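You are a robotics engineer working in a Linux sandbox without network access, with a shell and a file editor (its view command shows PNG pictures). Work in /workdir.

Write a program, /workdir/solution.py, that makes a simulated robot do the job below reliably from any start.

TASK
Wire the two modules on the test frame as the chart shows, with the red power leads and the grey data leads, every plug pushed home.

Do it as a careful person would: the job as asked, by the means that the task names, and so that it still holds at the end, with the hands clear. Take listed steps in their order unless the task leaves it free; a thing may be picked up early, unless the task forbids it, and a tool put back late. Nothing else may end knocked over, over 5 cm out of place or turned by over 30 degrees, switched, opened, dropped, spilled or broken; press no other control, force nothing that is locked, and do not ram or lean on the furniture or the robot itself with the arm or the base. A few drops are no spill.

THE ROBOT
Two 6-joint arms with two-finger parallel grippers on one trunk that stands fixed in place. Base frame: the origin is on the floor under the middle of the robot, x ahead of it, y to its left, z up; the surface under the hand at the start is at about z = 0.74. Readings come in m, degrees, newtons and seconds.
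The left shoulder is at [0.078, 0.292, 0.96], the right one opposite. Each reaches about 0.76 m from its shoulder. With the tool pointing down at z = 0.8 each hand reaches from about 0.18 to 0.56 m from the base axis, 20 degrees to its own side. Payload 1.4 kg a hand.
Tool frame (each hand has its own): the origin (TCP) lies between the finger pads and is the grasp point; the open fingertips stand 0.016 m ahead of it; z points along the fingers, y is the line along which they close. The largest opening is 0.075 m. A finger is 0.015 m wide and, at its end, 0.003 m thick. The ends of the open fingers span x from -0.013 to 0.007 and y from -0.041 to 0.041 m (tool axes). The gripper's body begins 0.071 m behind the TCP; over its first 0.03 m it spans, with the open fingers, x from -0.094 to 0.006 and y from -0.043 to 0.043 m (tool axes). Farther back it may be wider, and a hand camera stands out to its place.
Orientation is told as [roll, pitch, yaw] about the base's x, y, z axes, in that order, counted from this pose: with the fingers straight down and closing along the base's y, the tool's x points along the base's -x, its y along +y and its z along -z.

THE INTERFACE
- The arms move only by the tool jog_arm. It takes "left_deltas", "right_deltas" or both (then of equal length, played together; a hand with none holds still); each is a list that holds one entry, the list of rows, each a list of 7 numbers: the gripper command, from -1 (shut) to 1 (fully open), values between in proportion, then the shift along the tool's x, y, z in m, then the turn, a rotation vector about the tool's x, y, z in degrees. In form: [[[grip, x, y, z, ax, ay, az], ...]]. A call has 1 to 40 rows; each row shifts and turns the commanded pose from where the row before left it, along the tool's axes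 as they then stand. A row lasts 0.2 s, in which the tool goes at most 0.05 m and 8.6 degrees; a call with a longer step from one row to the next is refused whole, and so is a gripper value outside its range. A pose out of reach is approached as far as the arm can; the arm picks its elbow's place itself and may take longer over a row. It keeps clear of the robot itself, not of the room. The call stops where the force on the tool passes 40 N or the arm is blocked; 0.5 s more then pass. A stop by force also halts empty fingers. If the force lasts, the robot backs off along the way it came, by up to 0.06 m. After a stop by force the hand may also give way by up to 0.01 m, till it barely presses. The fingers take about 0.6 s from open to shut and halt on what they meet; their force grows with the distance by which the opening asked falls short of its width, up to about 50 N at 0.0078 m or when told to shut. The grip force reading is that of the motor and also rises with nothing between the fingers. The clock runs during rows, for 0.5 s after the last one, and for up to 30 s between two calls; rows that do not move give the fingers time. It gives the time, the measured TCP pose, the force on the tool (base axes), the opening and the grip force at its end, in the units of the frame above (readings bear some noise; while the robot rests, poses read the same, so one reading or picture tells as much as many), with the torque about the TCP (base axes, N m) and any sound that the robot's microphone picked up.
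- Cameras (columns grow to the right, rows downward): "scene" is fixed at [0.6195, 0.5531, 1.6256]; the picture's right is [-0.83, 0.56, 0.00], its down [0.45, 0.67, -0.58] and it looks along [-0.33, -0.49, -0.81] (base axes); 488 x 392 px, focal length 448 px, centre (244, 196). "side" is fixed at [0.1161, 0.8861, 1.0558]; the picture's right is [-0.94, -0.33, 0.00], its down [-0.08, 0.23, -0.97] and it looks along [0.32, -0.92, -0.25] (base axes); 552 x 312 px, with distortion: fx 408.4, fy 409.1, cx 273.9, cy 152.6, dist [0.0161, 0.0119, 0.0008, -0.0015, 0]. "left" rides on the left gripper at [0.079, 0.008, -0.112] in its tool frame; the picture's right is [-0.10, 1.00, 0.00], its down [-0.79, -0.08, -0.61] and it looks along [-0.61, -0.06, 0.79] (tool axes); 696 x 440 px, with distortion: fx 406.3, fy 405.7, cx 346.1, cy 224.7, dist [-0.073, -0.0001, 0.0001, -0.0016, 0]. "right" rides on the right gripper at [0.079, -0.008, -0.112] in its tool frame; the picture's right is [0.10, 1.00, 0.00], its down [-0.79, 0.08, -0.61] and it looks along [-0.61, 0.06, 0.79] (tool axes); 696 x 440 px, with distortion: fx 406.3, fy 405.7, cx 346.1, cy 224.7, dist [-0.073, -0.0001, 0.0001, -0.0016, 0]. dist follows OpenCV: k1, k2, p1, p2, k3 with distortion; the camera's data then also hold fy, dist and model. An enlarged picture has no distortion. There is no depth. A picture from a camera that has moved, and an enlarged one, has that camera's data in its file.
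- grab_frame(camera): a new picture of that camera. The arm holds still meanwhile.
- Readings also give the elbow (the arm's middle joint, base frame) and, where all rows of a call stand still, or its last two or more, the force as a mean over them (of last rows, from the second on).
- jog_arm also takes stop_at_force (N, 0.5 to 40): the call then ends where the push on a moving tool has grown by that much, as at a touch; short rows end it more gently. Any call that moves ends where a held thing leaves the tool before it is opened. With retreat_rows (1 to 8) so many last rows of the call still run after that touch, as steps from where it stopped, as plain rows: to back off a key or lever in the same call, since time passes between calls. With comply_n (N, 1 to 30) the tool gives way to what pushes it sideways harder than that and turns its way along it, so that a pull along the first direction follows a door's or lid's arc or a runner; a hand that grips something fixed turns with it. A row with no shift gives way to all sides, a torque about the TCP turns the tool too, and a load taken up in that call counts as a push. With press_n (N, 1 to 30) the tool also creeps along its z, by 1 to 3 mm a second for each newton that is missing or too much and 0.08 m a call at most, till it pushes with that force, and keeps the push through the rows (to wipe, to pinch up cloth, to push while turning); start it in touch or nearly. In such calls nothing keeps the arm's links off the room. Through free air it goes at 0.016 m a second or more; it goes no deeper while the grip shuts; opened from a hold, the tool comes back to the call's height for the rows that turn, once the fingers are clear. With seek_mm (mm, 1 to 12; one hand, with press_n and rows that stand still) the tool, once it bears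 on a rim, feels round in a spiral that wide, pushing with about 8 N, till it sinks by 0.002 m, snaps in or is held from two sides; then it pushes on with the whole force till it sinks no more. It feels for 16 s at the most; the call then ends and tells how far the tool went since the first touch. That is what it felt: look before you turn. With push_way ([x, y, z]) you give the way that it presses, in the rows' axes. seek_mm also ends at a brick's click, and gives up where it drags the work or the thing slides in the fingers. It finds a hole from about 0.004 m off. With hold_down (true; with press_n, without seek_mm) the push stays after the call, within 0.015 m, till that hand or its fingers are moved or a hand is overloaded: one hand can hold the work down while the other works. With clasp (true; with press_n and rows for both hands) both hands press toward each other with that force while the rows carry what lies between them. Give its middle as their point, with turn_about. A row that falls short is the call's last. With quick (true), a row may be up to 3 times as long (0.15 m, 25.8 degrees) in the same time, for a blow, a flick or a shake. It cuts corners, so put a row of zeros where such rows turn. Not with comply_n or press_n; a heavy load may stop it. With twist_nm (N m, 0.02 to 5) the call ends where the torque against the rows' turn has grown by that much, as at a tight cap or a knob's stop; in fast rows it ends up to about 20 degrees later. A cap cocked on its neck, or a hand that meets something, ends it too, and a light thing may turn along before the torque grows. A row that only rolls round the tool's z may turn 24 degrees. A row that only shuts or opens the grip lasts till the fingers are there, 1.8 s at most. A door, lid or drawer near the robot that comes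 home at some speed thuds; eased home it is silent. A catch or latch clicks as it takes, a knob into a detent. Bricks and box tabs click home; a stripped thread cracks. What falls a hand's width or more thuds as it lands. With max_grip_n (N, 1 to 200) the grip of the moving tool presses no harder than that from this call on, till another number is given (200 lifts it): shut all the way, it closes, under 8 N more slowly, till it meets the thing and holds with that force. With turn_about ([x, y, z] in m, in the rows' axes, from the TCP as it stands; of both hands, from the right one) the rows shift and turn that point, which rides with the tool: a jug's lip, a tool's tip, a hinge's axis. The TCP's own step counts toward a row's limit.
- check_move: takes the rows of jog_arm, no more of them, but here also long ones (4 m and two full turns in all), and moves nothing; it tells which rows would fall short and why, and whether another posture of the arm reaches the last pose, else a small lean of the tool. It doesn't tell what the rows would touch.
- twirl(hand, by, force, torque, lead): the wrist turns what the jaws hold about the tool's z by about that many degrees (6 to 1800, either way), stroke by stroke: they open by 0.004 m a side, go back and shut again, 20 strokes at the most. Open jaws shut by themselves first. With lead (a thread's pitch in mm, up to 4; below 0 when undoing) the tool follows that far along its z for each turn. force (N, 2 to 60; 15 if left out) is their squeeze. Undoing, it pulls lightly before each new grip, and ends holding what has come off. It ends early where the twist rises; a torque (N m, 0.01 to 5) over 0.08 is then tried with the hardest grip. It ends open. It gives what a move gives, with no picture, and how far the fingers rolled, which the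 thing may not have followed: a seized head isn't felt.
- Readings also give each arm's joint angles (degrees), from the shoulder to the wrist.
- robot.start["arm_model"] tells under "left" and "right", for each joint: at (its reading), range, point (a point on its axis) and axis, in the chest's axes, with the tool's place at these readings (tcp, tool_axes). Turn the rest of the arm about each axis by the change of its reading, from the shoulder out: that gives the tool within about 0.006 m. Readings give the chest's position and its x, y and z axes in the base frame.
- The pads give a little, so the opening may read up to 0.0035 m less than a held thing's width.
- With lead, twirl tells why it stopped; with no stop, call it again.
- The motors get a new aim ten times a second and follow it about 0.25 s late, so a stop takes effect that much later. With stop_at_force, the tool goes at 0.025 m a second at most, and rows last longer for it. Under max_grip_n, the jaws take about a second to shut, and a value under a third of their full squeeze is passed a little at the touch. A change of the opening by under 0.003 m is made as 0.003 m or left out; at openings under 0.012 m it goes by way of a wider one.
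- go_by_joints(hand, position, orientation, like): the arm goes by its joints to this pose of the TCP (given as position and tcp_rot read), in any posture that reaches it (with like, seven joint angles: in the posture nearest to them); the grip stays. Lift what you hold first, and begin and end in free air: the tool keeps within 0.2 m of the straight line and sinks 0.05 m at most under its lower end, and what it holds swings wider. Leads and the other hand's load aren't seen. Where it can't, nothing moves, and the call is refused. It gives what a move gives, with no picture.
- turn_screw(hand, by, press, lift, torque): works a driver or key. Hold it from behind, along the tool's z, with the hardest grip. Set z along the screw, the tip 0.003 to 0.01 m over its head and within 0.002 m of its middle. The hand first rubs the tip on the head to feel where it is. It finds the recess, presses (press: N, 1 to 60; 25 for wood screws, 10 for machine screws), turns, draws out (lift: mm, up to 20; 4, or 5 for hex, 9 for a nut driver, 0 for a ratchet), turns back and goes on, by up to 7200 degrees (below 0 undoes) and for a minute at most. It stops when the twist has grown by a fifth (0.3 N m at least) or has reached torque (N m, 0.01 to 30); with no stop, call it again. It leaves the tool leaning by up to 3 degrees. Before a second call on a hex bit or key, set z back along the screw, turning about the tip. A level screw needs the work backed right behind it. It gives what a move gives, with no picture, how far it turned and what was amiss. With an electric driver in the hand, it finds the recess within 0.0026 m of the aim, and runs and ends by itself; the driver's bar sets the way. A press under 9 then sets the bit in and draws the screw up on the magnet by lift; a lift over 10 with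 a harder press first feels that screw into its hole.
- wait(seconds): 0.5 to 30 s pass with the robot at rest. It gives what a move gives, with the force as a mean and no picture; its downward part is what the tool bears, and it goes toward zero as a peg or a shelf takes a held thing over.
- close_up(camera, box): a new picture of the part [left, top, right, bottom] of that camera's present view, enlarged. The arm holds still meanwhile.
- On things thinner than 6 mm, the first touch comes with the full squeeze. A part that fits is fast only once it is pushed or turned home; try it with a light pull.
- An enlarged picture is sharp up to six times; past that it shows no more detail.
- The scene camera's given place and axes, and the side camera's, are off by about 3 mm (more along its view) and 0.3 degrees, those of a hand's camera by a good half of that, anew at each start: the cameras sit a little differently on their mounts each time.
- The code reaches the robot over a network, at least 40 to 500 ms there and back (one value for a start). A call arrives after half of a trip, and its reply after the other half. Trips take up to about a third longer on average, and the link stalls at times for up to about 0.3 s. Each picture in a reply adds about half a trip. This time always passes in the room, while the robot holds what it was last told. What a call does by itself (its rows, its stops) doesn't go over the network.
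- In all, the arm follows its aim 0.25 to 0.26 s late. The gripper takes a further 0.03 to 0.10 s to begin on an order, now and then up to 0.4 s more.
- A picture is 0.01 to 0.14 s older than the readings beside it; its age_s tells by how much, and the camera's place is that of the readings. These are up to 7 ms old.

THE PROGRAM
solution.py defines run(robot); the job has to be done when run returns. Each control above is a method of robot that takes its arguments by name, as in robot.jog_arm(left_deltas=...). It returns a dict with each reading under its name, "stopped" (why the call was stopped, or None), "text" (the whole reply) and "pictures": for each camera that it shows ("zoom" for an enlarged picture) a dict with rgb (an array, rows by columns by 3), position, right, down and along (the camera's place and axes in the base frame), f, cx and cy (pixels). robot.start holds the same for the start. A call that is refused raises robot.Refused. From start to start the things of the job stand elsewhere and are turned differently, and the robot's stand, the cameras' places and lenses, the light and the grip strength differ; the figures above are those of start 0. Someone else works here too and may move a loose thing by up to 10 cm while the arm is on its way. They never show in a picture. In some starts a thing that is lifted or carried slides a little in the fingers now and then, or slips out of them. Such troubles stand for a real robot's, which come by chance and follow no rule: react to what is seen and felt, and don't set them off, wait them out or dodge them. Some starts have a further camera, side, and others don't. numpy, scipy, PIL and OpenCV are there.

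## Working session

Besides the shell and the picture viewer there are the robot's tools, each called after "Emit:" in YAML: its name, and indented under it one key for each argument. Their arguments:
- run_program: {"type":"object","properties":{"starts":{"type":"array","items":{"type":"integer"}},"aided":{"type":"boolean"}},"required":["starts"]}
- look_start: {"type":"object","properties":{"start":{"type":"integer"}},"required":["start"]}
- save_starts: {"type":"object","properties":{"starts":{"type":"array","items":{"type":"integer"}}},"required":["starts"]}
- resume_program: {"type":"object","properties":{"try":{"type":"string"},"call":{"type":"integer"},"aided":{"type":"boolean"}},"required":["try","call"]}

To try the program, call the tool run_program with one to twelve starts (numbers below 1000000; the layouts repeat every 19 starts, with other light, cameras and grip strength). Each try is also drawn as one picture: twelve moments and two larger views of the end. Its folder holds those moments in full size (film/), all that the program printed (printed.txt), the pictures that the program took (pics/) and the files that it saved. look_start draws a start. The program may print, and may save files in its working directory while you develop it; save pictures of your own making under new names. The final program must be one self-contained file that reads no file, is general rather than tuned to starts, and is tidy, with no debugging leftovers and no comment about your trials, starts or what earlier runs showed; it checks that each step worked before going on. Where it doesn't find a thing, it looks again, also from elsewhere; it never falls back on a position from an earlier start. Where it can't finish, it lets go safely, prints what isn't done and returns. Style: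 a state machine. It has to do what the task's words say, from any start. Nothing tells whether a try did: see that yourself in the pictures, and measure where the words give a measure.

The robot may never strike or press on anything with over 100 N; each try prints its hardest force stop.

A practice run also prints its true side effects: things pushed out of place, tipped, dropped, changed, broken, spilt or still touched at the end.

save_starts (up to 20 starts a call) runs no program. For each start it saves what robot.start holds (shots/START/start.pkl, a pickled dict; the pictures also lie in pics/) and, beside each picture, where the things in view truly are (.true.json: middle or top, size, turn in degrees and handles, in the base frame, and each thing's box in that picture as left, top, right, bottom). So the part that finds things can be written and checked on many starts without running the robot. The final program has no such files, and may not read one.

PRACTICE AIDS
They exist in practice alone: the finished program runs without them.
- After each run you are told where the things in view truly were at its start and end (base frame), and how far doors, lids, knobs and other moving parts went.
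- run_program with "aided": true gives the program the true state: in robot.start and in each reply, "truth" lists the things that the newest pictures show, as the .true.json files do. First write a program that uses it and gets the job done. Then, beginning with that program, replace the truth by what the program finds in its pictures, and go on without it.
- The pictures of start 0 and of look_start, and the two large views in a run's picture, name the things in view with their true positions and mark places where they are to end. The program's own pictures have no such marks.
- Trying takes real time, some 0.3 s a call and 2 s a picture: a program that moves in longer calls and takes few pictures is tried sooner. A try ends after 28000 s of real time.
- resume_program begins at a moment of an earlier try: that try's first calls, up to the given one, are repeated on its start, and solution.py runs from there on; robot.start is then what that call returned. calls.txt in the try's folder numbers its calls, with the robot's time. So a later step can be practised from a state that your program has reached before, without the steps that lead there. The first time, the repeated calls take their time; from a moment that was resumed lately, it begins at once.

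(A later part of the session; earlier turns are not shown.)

Emit:
run_program:
  starts: [76,77,78,82,84,93,94,89]

```text
start 76: the program ran to its end; ended at 1514 s after 929 calls; force stops 4, the hardest at 52 N; side effects: none; picture: runs/054_start76/film.png
truly, at the start (base frame, m): red power lead middle [0.411, 0.375, 0.743]; power plug middle [0.296, 0.388, 0.746], turned -86.0 degrees; power plug middle [0.299, 0.346, 0.746], turned -86.0 degrees; red power lead middle [0.39, 0.228, 0.743]; power plug middle [0.293, 0.249, 0.746], turned -116.0 degrees; power plug middle [0.274, 0.212, 0.746], turned -116.0 degrees; grey data lead middle [0.495, -0.204, 0.743]; data plug middle [0.387, -0.182, 0.746], turned -99.0 degrees; data plug middle [0.381, -0.223, 0.746], turned -99.0 degrees; grey data lead middle [0.336, -0.208, 0.744]; data plug middle [0.247, -0.153, 0.746], turned -64.0 degrees; data plug middle [0.266, -0.19, 0.746], turned -64.0 degrees; relay middle [0.355, 0.545, 0.752], turned -89.0 degrees; wiring chart middle [0.71, -0.032, 0.873], turned -102.0 degrees
truly, at the end (base frame, m): red power lead middle [0.455, 0.182, 0.88]; power plug middle [0.372, 0.163, 0.793], turned -91.0 degrees; power plug middle [0.472, 0.122, 0.789], turned -90.0 degrees; red power lead middle [0.465, 0.05, 0.796]; power plug middle [0.372, 0.067, 0.793], turned -91.0 degrees; power plug middle [0.473, -0.042, 0.789], turned -91.0 degrees; grey data lead middle [0.516, 0.049, 0.808]; data plug middle [0.472, -0.09, 0.789], turned -89.0 degrees; data plug middle [0.472, 0.17, 0.789], turned -91.0 degrees; grey data lead middle [0.474, -0.072, 0.816]; data plug middle [0.372, -0.081, 0.787], turned -89.0 degrees; data plug middle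 [0.472, 0.006, 0.789], turned -90.0 degrees; relay middle [0.355, 0.545, 0.752], turned -89.0 degrees; fuse middle [0.275, 0.595, 0.752], turned -87.0 degrees; receiver card middle [0.355, 0.62, 0.749], turned -94.0 degrees; hub board middle [0.435, 0.625, 0.75], turned -87.0 degrees
Setback: the plug isn't held by its faces
Setback: the plug doesn't go in
All leads are plugged in.

start 77: the program ran to its end; ended at 1750 s after 1012 calls; force stops 0; side effects: none; picture: runs/054_start77/film.png
truly, at the start (base frame, m): red power lead middle [0.401, 0.383, 0.744]; power plug middle [0.306, 0.448, 0.746], turned -116.0 degrees; power plug middle [0.288, 0.411, 0.746], turned -113.0 degrees; red power lead middle [0.427, 0.318, 0.744]; power plug middle [0.316, 0.286, 0.746], turned -66.0 degrees; power plug middle [0.334, 0.25, 0.746], turned -62.0 degrees; grey data lead middle [0.308, -0.137, 0.745]; data plug middle [0.212, -0.069, 0.746], turned -95.0 degrees; data plug middle [0.208, -0.111, 0.746], turned -95.0 degrees; grey data lead middle [0.31, -0.211, 0.743]; data plug middle [0.192, -0.219, 0.746], turned -55.0 degrees; data plug middle [0.215, -0.254, 0.746], turned -55.0 degrees; wiring chart middle [0.66, 0.105, 0.873], turned -79.0 degrees
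truly, at the end (base frame, m): red power lead middle [0.427, 0.128, 0.824]; power plug middle [0.422, 0.122, 0.789], turned 90.0 degrees; power plug middle [0.322, 0.163, 0.793], turned -90.0 degrees; red power lead middle [0.417, 0.037, 0.799]; power plug middle [0.422, -0.042, 0.789], turned -89.0 degrees; power plug middle [0.322, 0.067, 0.793], turned -92.0 degrees; grey data lead middle [0.401, 0.025, 0.789]; data plug middle [0.422, -0.09, 0.789], turned -91.0 degrees; data plug middle [0.422, 0.17, 0.789], turned -91.0 degrees; grey data lead middle [0.424, -0.075, 0.833]; data plug middle [0.322, -0.081, 0.787], turned -89.0 degrees; data plug middle [0.423, 0.006, 0.789], turned -90.0 degrees; relay middle [0.305, 0.545, 0.752], turned -89.0 degrees; receiver card middle [0.305, 0.62, 0.749], turned -94.0 degrees; fuse middle [0.225, 0.65, 0.752], turned -91.0 degrees; hub board middle [0.385, 0.625, 0.75], turned -87.0 degrees
Setback: the plug can't be turned in the hand
Setback: the plug isn't where it was seen
Setback: the plug isn't where it was seen
Setback: the plug isn't where it was seen
All leads are plugged in.

start 78: the program ran to its end; ended at 950 s after 630 calls; force stops 0; side effects: none; picture: runs/054_start78/film.png
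truly, at the start (base frame, m): red power lead middle [0.472, 0.27, 0.743]; power plug middle [0.37, 0.324, 0.746], turned -108.0 degrees; power plug middle [0.357, 0.284, 0.746], turned -108.0 degrees; red power lead middle [0.532, 0.179, 0.743]; power plug middle [0.43, 0.224, 0.746], turned -100.0 degrees; power plug middle [0.423, 0.183, 0.746], turned -100.0 degrees; grey data lead middle [0.357, -0.25, 0.743]; data plug middle [0.238, -0.247, 0.746], turned -65.0 degrees; data plug middle [0.256, -0.285, 0.746], turned -65.0 degrees; grey data lead middle [0.546, -0.347, 0.743]; data plug middle [0.435, -0.383, 0.746], turned -62.0 degrees; data plug middle [0.456, -0.42, 0.746], turned -62.0 degrees; relay middle [0.355, 0.445, 0.752], turned -89.0 degrees; wiring chart middle [0.701, -0.007, 0.873], turned -90.0 degrees
truly, at the end (base frame, m): red power lead middle [0.453, 0.08, 0.883]; power plug middle [0.372, 0.063, 0.793], turned -90.0 degrees; power plug middle [0.472, 0.022, 0.789], turned -89.0 degrees; red power lead middle [0.468, -0.103, 0.818]; power plug middle [0.472, -0.142, 0.789], turned -89.0 degrees; power plug middle [0.373, -0.033, 0.793], turned -90.0 degrees; grey data lead middle [0.475, -0.175, 0.834]; data plug middle [0.372, -0.181, 0.787], turned -89.0 degrees; data plug middle [0.472, -0.094, 0.789], turned -91.0 degrees; grey data lead middle [0.506, -0.064, 0.803]; data plug middle [0.472, -0.19, 0.789], turned -89.0 degrees; data plug middle [0.472, 0.07, 0.789], turned -91.0 degrees; relay middle [0.355, 0.445, 0.752], turned -89.0 degrees; fuse middle [0.275, 0.495, 0.752], turned -87.0 degrees
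All leads are plugged in.

start 82: the program ran to its end; ended at 1244 s after 918 calls; force stops 0; side effects: none; picture: runs/054_start82/film.png
truly, at the start (base frame, m): red power lead middle [0.566, 0.333, 0.743]; power plug middle [0.453, 0.308, 0.746], turned -67.0 degrees; power plug middle [0.469, 0.27, 0.746], turned -67.0 degrees; red power lead middle [0.419, 0.172, 0.743]; power plug middle [0.304, 0.185, 0.746], turned -86.0 degrees; power plug middle [0.307, 0.143, 0.746], turned -86.0 degrees; grey data lead middle [0.603, -0.3, 0.743]; data plug middle [0.493, -0.262, 0.746], turned -99.0 degrees; data plug middle [0.487, -0.304, 0.746], turned -99.0 degrees; grey data lead middle [0.54, -0.37, 0.743]; data plug middle [0.424, -0.37, 0.746], turned -80.0 degrees; data plug middle [0.431, -0.411, 0.746], turned -80.0 degrees; relay middle [0.405, 0.445, 0.752], turned -89.0 degrees
truly, at the end (base frame, m): red power lead middle [0.504, 0.078, 0.883]; power plug middle [0.422, 0.063, 0.793], turned -90.0 degrees; power plug middle [0.522, 0.022, 0.789], turned -89.0 degrees; red power lead middle [0.518, -0.072, 0.81]; power plug middle [0.522, -0.142, 0.789], turned -89.0 degrees; power plug middle [0.422, -0.033, 0.793], turned -90.0 degrees; grey data lead middle [0.54, -0.075, 0.799]; data plug middle [0.522, -0.19, 0.789], turned -91.0 degrees; data plug middle [0.522, 0.069, 0.79], turned 89.0 degrees; grey data lead middle [0.52, -0.115, 0.837]; data plug middle [0.422, -0.181, 0.787], turned -89.0 degrees; data plug middle [0.522, -0.094, 0.789], turned -91.0 degrees; fuse middle [0.325, 0.495, 0.752], turned -87.0 degrees; relay middle [0.405, 0.445, 0.752], turned -89.0 degrees; fuse middle [0.325, 0.55, 0.752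], turned -91.0 degrees; receiver card middle [0.405, 0.52, 0.749], turned -94.0 degrees
Setback: the plug in the hand can't be made out
Setback: the plug isn't where it was seen
All leads are plugged in.

start 84: the program ran to its end; ended at 1014 s after 724 calls; force stops 0; side effects: none; picture: runs/054_start84/film.png
truly, at the start (base frame, m): red power lead middle [0.364, 0.458, 0.743]; power plug middle [0.257, 0.413, 0.746], turned -57.0 degrees; power plug middle [0.281, 0.378, 0.746], turned -57.0 degrees; red power lead middle [0.308, 0.26, 0.743]; power plug middle [0.192, 0.256, 0.746], turned -78.0 degrees; power plug middle [0.201, 0.215, 0.746], turned -78.0 degrees; grey data lead middle [0.306, -0.192, 0.743]; data plug middle [0.201, -0.146, 0.746], turned -106.0 degrees; data plug middle [0.189, -0.187, 0.746], turned -106.0 degrees; grey data lead middle [0.423, -0.313, 0.743]; data plug middle [0.329, -0.244, 0.746], turned -116.0 degrees; data plug middle [0.311, -0.282, 0.746], turned -116.0 degrees; wiring chart middle [0.673, 0.108, 0.873], turned -98.0 degrees
truly, at the end (base frame, m): red power lead middle [0.404, 0.181, 0.881]; power plug middle [0.322, 0.163, 0.793], turned -90.0 degrees; power plug middle [0.422, 0.122, 0.789], turned -90.0 degrees; red power lead middle [0.428, 0.033, 0.807]; power plug middle [0.422, -0.042, 0.79], turned -89.0 degrees; power plug middle [0.322, 0.067, 0.793], turned -91.0 degrees; grey data lead middle [0.406, 0.004, 0.81]; data plug middle [0.322, -0.081, 0.787], turned -90.0 degrees; data plug middle [0.422, 0.006, 0.789], turned -89.0 degrees; grey data lead middle [0.467, 0.05, 0.815]; data plug middle [0.422, -0.09, 0.789], turned -90.0 degrees; data plug middle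 [0.422, 0.17, 0.789], turned -91.0 degrees; relay middle [0.305, 0.545, 0.752], turned -89.0 degrees; fuse middle [0.225, 0.595, 0.752], turned -87.0 degrees; receiver card middle [0.305, 0.62, 0.749], turned -94.0 degrees; fuse middle [0.225, 0.65, 0.752], turned -91.0 degrees
Setback: the plug isn't held by its faces
Setback: the plug isn't where it was seen
Setback: the plug isn't where it was seen
All leads are plugged in.

start 93: the program ran to its end; ended at 898 s after 665 calls; force stops 1, the hardest at 47 N; side effects: none; picture: runs/054_start93/film.png
truly, at the start (base frame, m): red power lead middle [0.332, 0.441, 0.743]; power plug middle [0.217, 0.424, 0.746], turned -72.0 degrees; power plug middle [0.23, 0.385, 0.746], turned -72.0 degrees; red power lead middle [0.477, 0.259, 0.743]; power plug middle [0.378, 0.304, 0.746], turned -116.0 degrees; power plug middle [0.359, 0.266, 0.746], turned -116.0 degrees; grey data lead middle [0.435, -0.172, 0.743]; data plug middle [0.32, -0.188, 0.746], turned -71.0 degrees; data plug middle [0.333, -0.228, 0.746], turned -71.0 degrees; grey data lead middle [0.322, -0.321, 0.743]; data plug middle [0.233, -0.246, 0.746], turned -120.0 degrees; data plug middle [0.212, -0.283, 0.746], turned -120.0 degrees; wiring chart middle [0.671, 0.095, 0.873], turned -85.0 degrees; relay middle [0.305, 0.545, 0.752], turned -89.0 degrees
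truly, at the end (base frame, m): red power lead middle [0.407, 0.167, 0.887]; power plug middle [0.322, 0.163, 0.793], turned -90.0 degrees; power plug middle [0.422, 0.122, 0.789], turned -91.0 degrees; red power lead middle [0.35, 0.023, 0.797]; power plug middle [0.422, -0.042, 0.789], turned 91.0 degrees; power plug middle [0.322, 0.067, 0.793], turned -90.0 degrees; grey data lead middle [0.464, 0.049, 0.803]; data plug middle [0.422, -0.089, 0.789], turned -90.0 degrees; data plug middle [0.422, 0.17, 0.789], turned -91.0 degrees; grey data lead middle [0.424, -0.019, 0.816]; data plug middle [0.322, -0.081, 0.787], turned -90.0 degrees; data plug middle [0.422, 0.006, 0.789], turned -90.0 degrees; relay middle [0.305, 0.545, 0.752], turned -89.0 degrees; fuse middle [0.225, 0.595, 0.752], turned -87.0 degrees; receiver card middle [0.305, 0.62, 0.749], turned -94.0 degrees; fuse middle [0.225, 0.65, 0.752], turned -91.0 degrees
All leads are plugged in.

start 94: the program ran to its end; ended at 1081 s after 730 calls; force stops 3, the hardest at 49 N; side effects: none; picture: runs/054_start94/film.png
truly, at the start (base frame, m): red power lead middle [0.518, 0.297, 0.743]; power plug middle [0.414, 0.347, 0.746], turned -105.0 degrees; power plug middle [0.403, 0.307, 0.746], turned -105.0 degrees; red power lead middle [0.424, 0.128, 0.744]; power plug middle [0.318, 0.109, 0.746], turned -84.0 degrees; power plug middle [0.322, 0.067, 0.746], turned -84.0 degrees; grey data lead middle [0.439, -0.258, 0.743]; data plug middle [0.325, -0.228, 0.746], turned -89.0 degrees; data plug middle [0.326, -0.27, 0.746], turned -89.0 degrees; grey data lead middle [0.512, -0.433, 0.743]; data plug middle [0.397, -0.413, 0.746], turned -89.0 degrees;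 data plug middle [0.398, -0.455, 0.746], turned -89.0 degrees
truly, at the end (base frame, m): red power lead middle [0.501, 0.076, 0.887]; power plug middle [0.422, 0.063, 0.793], turned -90.0 degrees; power plug middle [0.522, 0.022, 0.789], turned -90.0 degrees; red power lead middle [0.531, -0.056, 0.822]; power plug middle [0.522, -0.142, 0.789], turned -90.0 degrees; power plug middle [0.422, -0.033, 0.793], turned -91.0 degrees; grey data lead middle [0.557, -0.062, 0.832]; data plug middle [0.522, -0.19, 0.789], turned -89.0 degrees; data plug middle [0.522, 0.069, 0.79], turned -91.0 degrees; grey data lead middle [0.502, -0.098, 0.806]; data plug middle [0.422, -0.181, 0.787], turned -89.0 degrees; data plug middle [0.523, -0.094, 0.789], turned -90.0 degrees; fuse middle [0.325, 0.495, 0.752], turned -87.0 degrees; relay middle [0.405, 0.445, 0.752], turned -89.0 degrees; fuse middle [0.325, 0.55, 0.752], turned -91.0 degrees; receiver card middle [0.405, 0.52, 0.749], turned -94.0 degrees
All leads are plugged in.

start 89: the program ran to its end; ended at 1561 s after 1035 calls; force stops 1, the hardest at 40 N; side effects: none; picture: runs/054_start89/film.png
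truly, at the start (base frame, m): red power lead middle [0.51, 0.302, 0.743]; power plug middle [0.431, 0.388, 0.746], turned -127.0 degrees; power plug middle [0.406, 0.354, 0.746], turned -127.0 degrees; red power lead middle [0.404, 0.216, 0.743]; power plug middle [0.288, 0.221, 0.746], turned -82.0 degrees; power plug middle [0.294, 0.18, 0.746], turned -82.0 degrees; grey data lead middle [0.61, -0.258, 0.746]; data plug middle [0.502, -0.219, 0.747], turned -96.0 degrees; data plug middle [0.492, -0.266, 0.747], turned -99.0 degrees; grey data lead middle [0.59, -0.276, 0.744]; data plug middle [0.48, -0.316, 0.746], turned -58.0 degrees; data plug middle [0.503, -0.351, 0.746], turned -61.0 degrees
truly, at the end (base frame, m): red power lead middle [0.506, 0.131, 0.88]; power plug middle [0.423, 0.113, 0.793], turned -90.0 degrees; power plug middle [0.522, 0.072, 0.789], turned -90.0 degrees; red power lead middle [0.522, -0.027, 0.796]; power plug middle [0.522, -0.092, 0.789], turned 90.0 degrees; power plug middle [0.422, 0.017, 0.793], turned -90.0 degrees; grey data lead middle [0.507, -0.026, 0.801]; data plug middle [0.522, -0.14, 0.789], turned -91.0 degrees; data plug middle [0.522, 0.12, 0.789], turned -91.0 degrees; grey data lead middle [0.442, -0.068, 0.794]; data plug middle [0.522, -0.044, 0.789], turned 91.0 degrees; data plug middle [0.421, -0.131, 0.787], turned -90.0 degrees; relay middle [0.405, 0.495, 0.752], turned -89.0 degrees
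Setback: the plug isn't where it was seen
Setback: the plug isn't where it was seen
All leads are plugged in.
```

```bash
cd /workdir; cp -r src w/src_054; w/s 054 | grep -v '^[0-9]* [SG] [^!]* t[0-9.]* \* F-\?[0-9.]* OK:[A-Za-z0-9 ]*$' | cut -c1-330;  w/s 054 | grep 'slide\|lay_out' | grep -v '!!' | cut -c1-150
```

```text
== 054_start76
192 S p(-97,171,h-26,t1,r-2)q0l5 H79(9,13) pv212 pr231 H27(-3,21) t5.7 pr250 H70(1,20) pv257 pr274 H31(-11,24) t-2.7 pr292 !!292:isn't held by its faces!!
295 S p(-26,188,h-5,t-3,r0)q9l99 slide315 p(-11,208,h-15,t-3,r0)q0l10 H84(9,12) pv331 pr350 H11(-4,20) f20.6 pr361 H12(-4,21) f20.2 pr372 H13(-4,21) f19.9 pr383 H13(-3,19) f21.1 pr394 !!394:doesn't go in!! lay_down397
470 S start_over518
896 V green OUT=None green OUT=None
900 G press_again905 OK:green OUT
910 V green OUT=0.6 green 5 V=1.3 Y=0.2 green IN=0.7 blue IN=0.6 C=0.8 blue 5 V=0.7 A=0.1 finish927 END928
== 054_start77
106 S d(50,-292,h48,t1,r0)q0l25 H67(6,19) pv124 pr140 H38(-9,19) pv147 pr159 H32(-11,19) pv166 pr177 H33(-13,20) pv184 !!184:can't be turned in the hand!! lay_down187
470 S p(128,345,h-151,t0,r178)q2l-5 lay_out483 lay_down488
492 S p(-130,369,h-65,t-2,r-0)q9l99 slide508 !!516:isn't where it was seen!!
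520 S p(-112,371,h-73,t-5,r-0)q9l99 slide536 !!544:isn't where it was seen!!
548 S p(-99,373,h-78,t-5,r-1)q9l99 slide565 !!573:isn't where it was seen!!
664 S p(157,250,h-142,t-0,r-2)q9l99 start_over680
993 V green OUT=0.1 green 5 V=0.5 Y=0.7 green IN=0.9 blue IN=0.8 C=0.3 blue 5 V=-0.3 A=0.1 finish1010 END1011
== 054_start78
597 V green OUT=None green OUT=None
601 G press_again606 OK:green OUT
611 V green OUT=0.1 green 5 V=0.7 Y=0.8 green IN=0.4 blue IN=-0.1 C=1.1 blue 5 V=0.3 A=0.2 finish628 END629
== 054_start82
94 S d(60,-237,h22,t3,r-0)q0l10 H80(8,13) pv109 pr128 !!135:in the hand can't be made out!! lay_down138
142 S d(-56,-144,h-34,t27,r153)q9l99 slide156 !!164:isn't where it was seen!!
168 S start_over179
885 V green OUT=None green OUT=None
889 G press_again894 OK:green OUT
899 V green OUT=0.7 green 5 V=-0.1 Y=0.6 green IN=0.2 blue IN=0.9 C=0.5 blue 5 V=0.5 A=0.2 finish916 END917
== 054_start84
94 S d(29,-274,h22,t21,r-2)q0l50 !!109:isn't held by its faces!!
281 S p(-36,205,h-14,t-3,r28)q9l99 slide289 !!297:isn't where it was seen!!
301 S p(-35,206,h-14,t-3,r28)q9l99 slide309 !!317:isn't where it was seen!!
321 S start_over327
366 S p(-22,291,h-47,t-2,r2)q0l20 H66(6,17) pv381 pr397 H13(-3,21) * t0.8 OK:green 5 V
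703 V green OUT=0.7 green 5 V=1.4 green 5 V=1.1 Y=0.5 green IN=-0.0 blue IN=0.8 C=0.5 blue 5 V=0.6 A=0.4 finish722 END723
== 054_start89
201 S start_over227
438 S p(-45,216,h-16,t-3,r33)q9l99 slide446 !!454:isn't where it was seen!!
458 S p(-45,215,h-16,t-3,r33)q9l99 slide466 !!474:isn't where it was seen!!
478 S start_over484
763 S d(148,-269,h-179,t5,r-2)q9l99 slide788 d(137,-242,h-163,t4,r-179)q2l-15 lay_out803 lay_down809
813 S d(-11,-255,h-175,t0,r91)q1l25 lay_out846 lay_down851
969 V green OUT=0.6 green 5 V=0.4 Y=None Y=None
977 G press_again982 OK:Y
987 V green OUT=0.3 green 5 V=0.6 Y=0.1 green IN=0.5 blue IN=0.0 C=0.2 blue 5 V=0.6 A=1.3 A=1.7
1006 G press_again1011 OK:A
1016 V blue IN=-0.2 C=0.4 blue 5 V=0.4 A=1.0 green OUT=0.8 green 5 V=0.6 Y=0.1 green IN=0.1 finish1033 END1034
== 054_start93
300 S p(-16,230,h-52,t5,r90)q3l-5 H87(12,11) pv317 pr337 H30(-4,16) t4.4 F1.7 * H-0.9 OK:green 5 V
646 V green OUT=0.7 green 5 V=1.0 Y=0.4 green IN=0.2 blue IN=0.8 C=0.1 blue 5 V=-0.1 A=0.4 finish663 END664
== 054_start94
709 V green OUT=0.3 green 5 V=0.6 Y=1.0 green IN=0.8 blue IN=None blue IN=0.7 C=0.6 blue 5 V=0.3 A=0.5 finish728 END729
518 G <pop> lay_out525 pr530 H16(-12,17) f10.1 t6.3 * F-0.1 OK:A
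32 S d(-109,-108,h-5,t5,r-1)q0l15 H78(8,14) lay_out53 pv59 pr78 H20(-5,17) t4.9 * F0.0 OK:green OUT
316 S p(13,210,h28,t-3,r-0)q0l30 H55(3,17) lay_out332 pv338 pr352 H17(-4,19) t2.1 * F-0.5 OK:A
470 S p(128,345,h-151,t0,r178)q2l-5 lay_out483 lay_down488
577 S p(-86,375,h-80,t-5,r-1)q9l99 slide593 p(-73,387,h-87,t-4,r-1)q9l99 slide602 p(-56,398,h-94,t1,r1)q0l25 H62(6,16) pv618 pr634 H28(-1,20) t4.3 * F
680 G <pop> lay_out686 pr691 H20(-3,12) t2.9 * F-2.1 OK:blue 5 V
179 G <pop> lay_out185 pr190 H22(-3,11) t7.5 t6.2 * F-0.3 OK:green OUT
223 S d(-41,-299,h15,t2,r-0)q9l99 slide231 d(-56,-271,h11,t-2,r10)q0l25 H76(7,17) pv247 pr264 H21(-6,18) t3.6 * F-0.6 OK:X
327 G <pop> lay_out333 pr338 H21(-3,11) t1.5 * F-0.2 OK:A
35 S d(81,-209,h-7,t2,r1)q0l5 H86(10,14) lay_out51 pv57 pr76 H29(0,16) t8.7 t7.6 t7.7 t7.7 t7.7 pr147 H46(2,13) pv154 pr169 H6(-3,16) t6.5 * F-0.6 OK:
227 G <pop> lay_out234 pr239 H17(-4,12) t6.4 * F-0.3 OK:green OUT
484 G <pop> lay_out490 pr495 H20(-2,12) t6.5 * F-0.0 OK:A
763 S d(148,-269,h-179,t5,r-2)q9l99 slide788 d(137,-242,h-163,t4,r-179)q2l-15 lay_out803 lay_down809
813 S d(-11,-255,h-175,t0,r91)q1l25 lay_out846 lay_down851
101 S d(24,-192,h-1,t2,r0)q9l99 slide109 d(27,-219,h5,t2,r0)q0l5 H85(10,12) pv125 pr144 H20(-4,16) t2.0 * F-0.2 OK:X
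302 S p(-68,173,h-2,t-3,r6)q9l99 slide310 p(-82,199,h-4,t-3,r3)q0l10 H85(10,12) pv326 pr345 H20(-3,21) t4.2 * F-0.3 OK:C
```

```bash
cd /workdir && sed -n '/^\[231\] pres/,/^\[295\]/p' runs/054_start76/log.txt | grep -v ' frame \| plug ' | cut -c1-190; ls runs/054_start76/v2[3-9]*.jpg | xargs -n1 basename | tr '\n' ' '; w/m 4 0.45 runs/054_start76/v{238,241,246,248,257,281,284}.jpg runs/054_start76/v29?s.jpg
```

```text
[231] present left A
[238]   held lean 26.6 [-3.3  0.5 20.6] open 18.9
[238]   held lean 29.8 [-6.3  0.2 25.7] open 18.9
[238] feel left A
[240]   jog  [ 0.4  0.1 14.4] 18.9  
[242]   miss [-0.5 -3.3  0.1 -8.3  0.9 -8.2] [-0.4  1.   0.6] true h 
[242] insert left A
[246]   miss [  0.1   0.1   0.1  -0.4  -0.  -10.6] [0.1 0.2 1.1] true h 
[247]   jog  [-0.8  0.6 12.4] 18.9  
[249]   miss [ -0.   -2.2  -0.  -10.2  -0.2  -5.7] [ 1.  -0.9  6.6] true h 
[250] present left A
[257]   held lean 43.9 [ 0.8  0.2 20.8] open 18.9
[257]   held lean 70.2 [ 1.3  0.2 20.5] open 18.9
[257] pivot left A
[274] present left A
[281]   held lean 30.7 [-10.7   0.5  24.3] open 18.5
[281]   held lean 31.0 [-10.7   0.5  24.3] open 18.5
[281] feel left A
[285]   miss [ 0.4 -3.4 -0.8 -8.  -0.9 -7.8] [-3.4  1.2  0.4] true h 
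[285] insert left A
[289]   miss [ -0.    0.1   0.4  -0.4  -0.3 -10.7] [ 0.1 -0.1  1.1] true h 
[290]   jog  [ 0.5 -0.8  1. ] 0.0  stopped in row 12 (left hand): the held thing left the tool; the commanded pose is now the measured one
[291]   miss [-0.3  1.7  0.3  7.9  2.4  2.7] [ 0.5 -0.8  1. ] true h 
[292] present left A
[293] recover left A
[295] choose left A
v233.jpg v238.jpg v242.jpg v246.jpg v249.jpg v252.jpg v257.jpg v259.jpg v276.jpg v281.jpg v285.jpg v289.jpg v291.jpg v293s.jpg v297.jpg v298.jpg v299.jpg 
```

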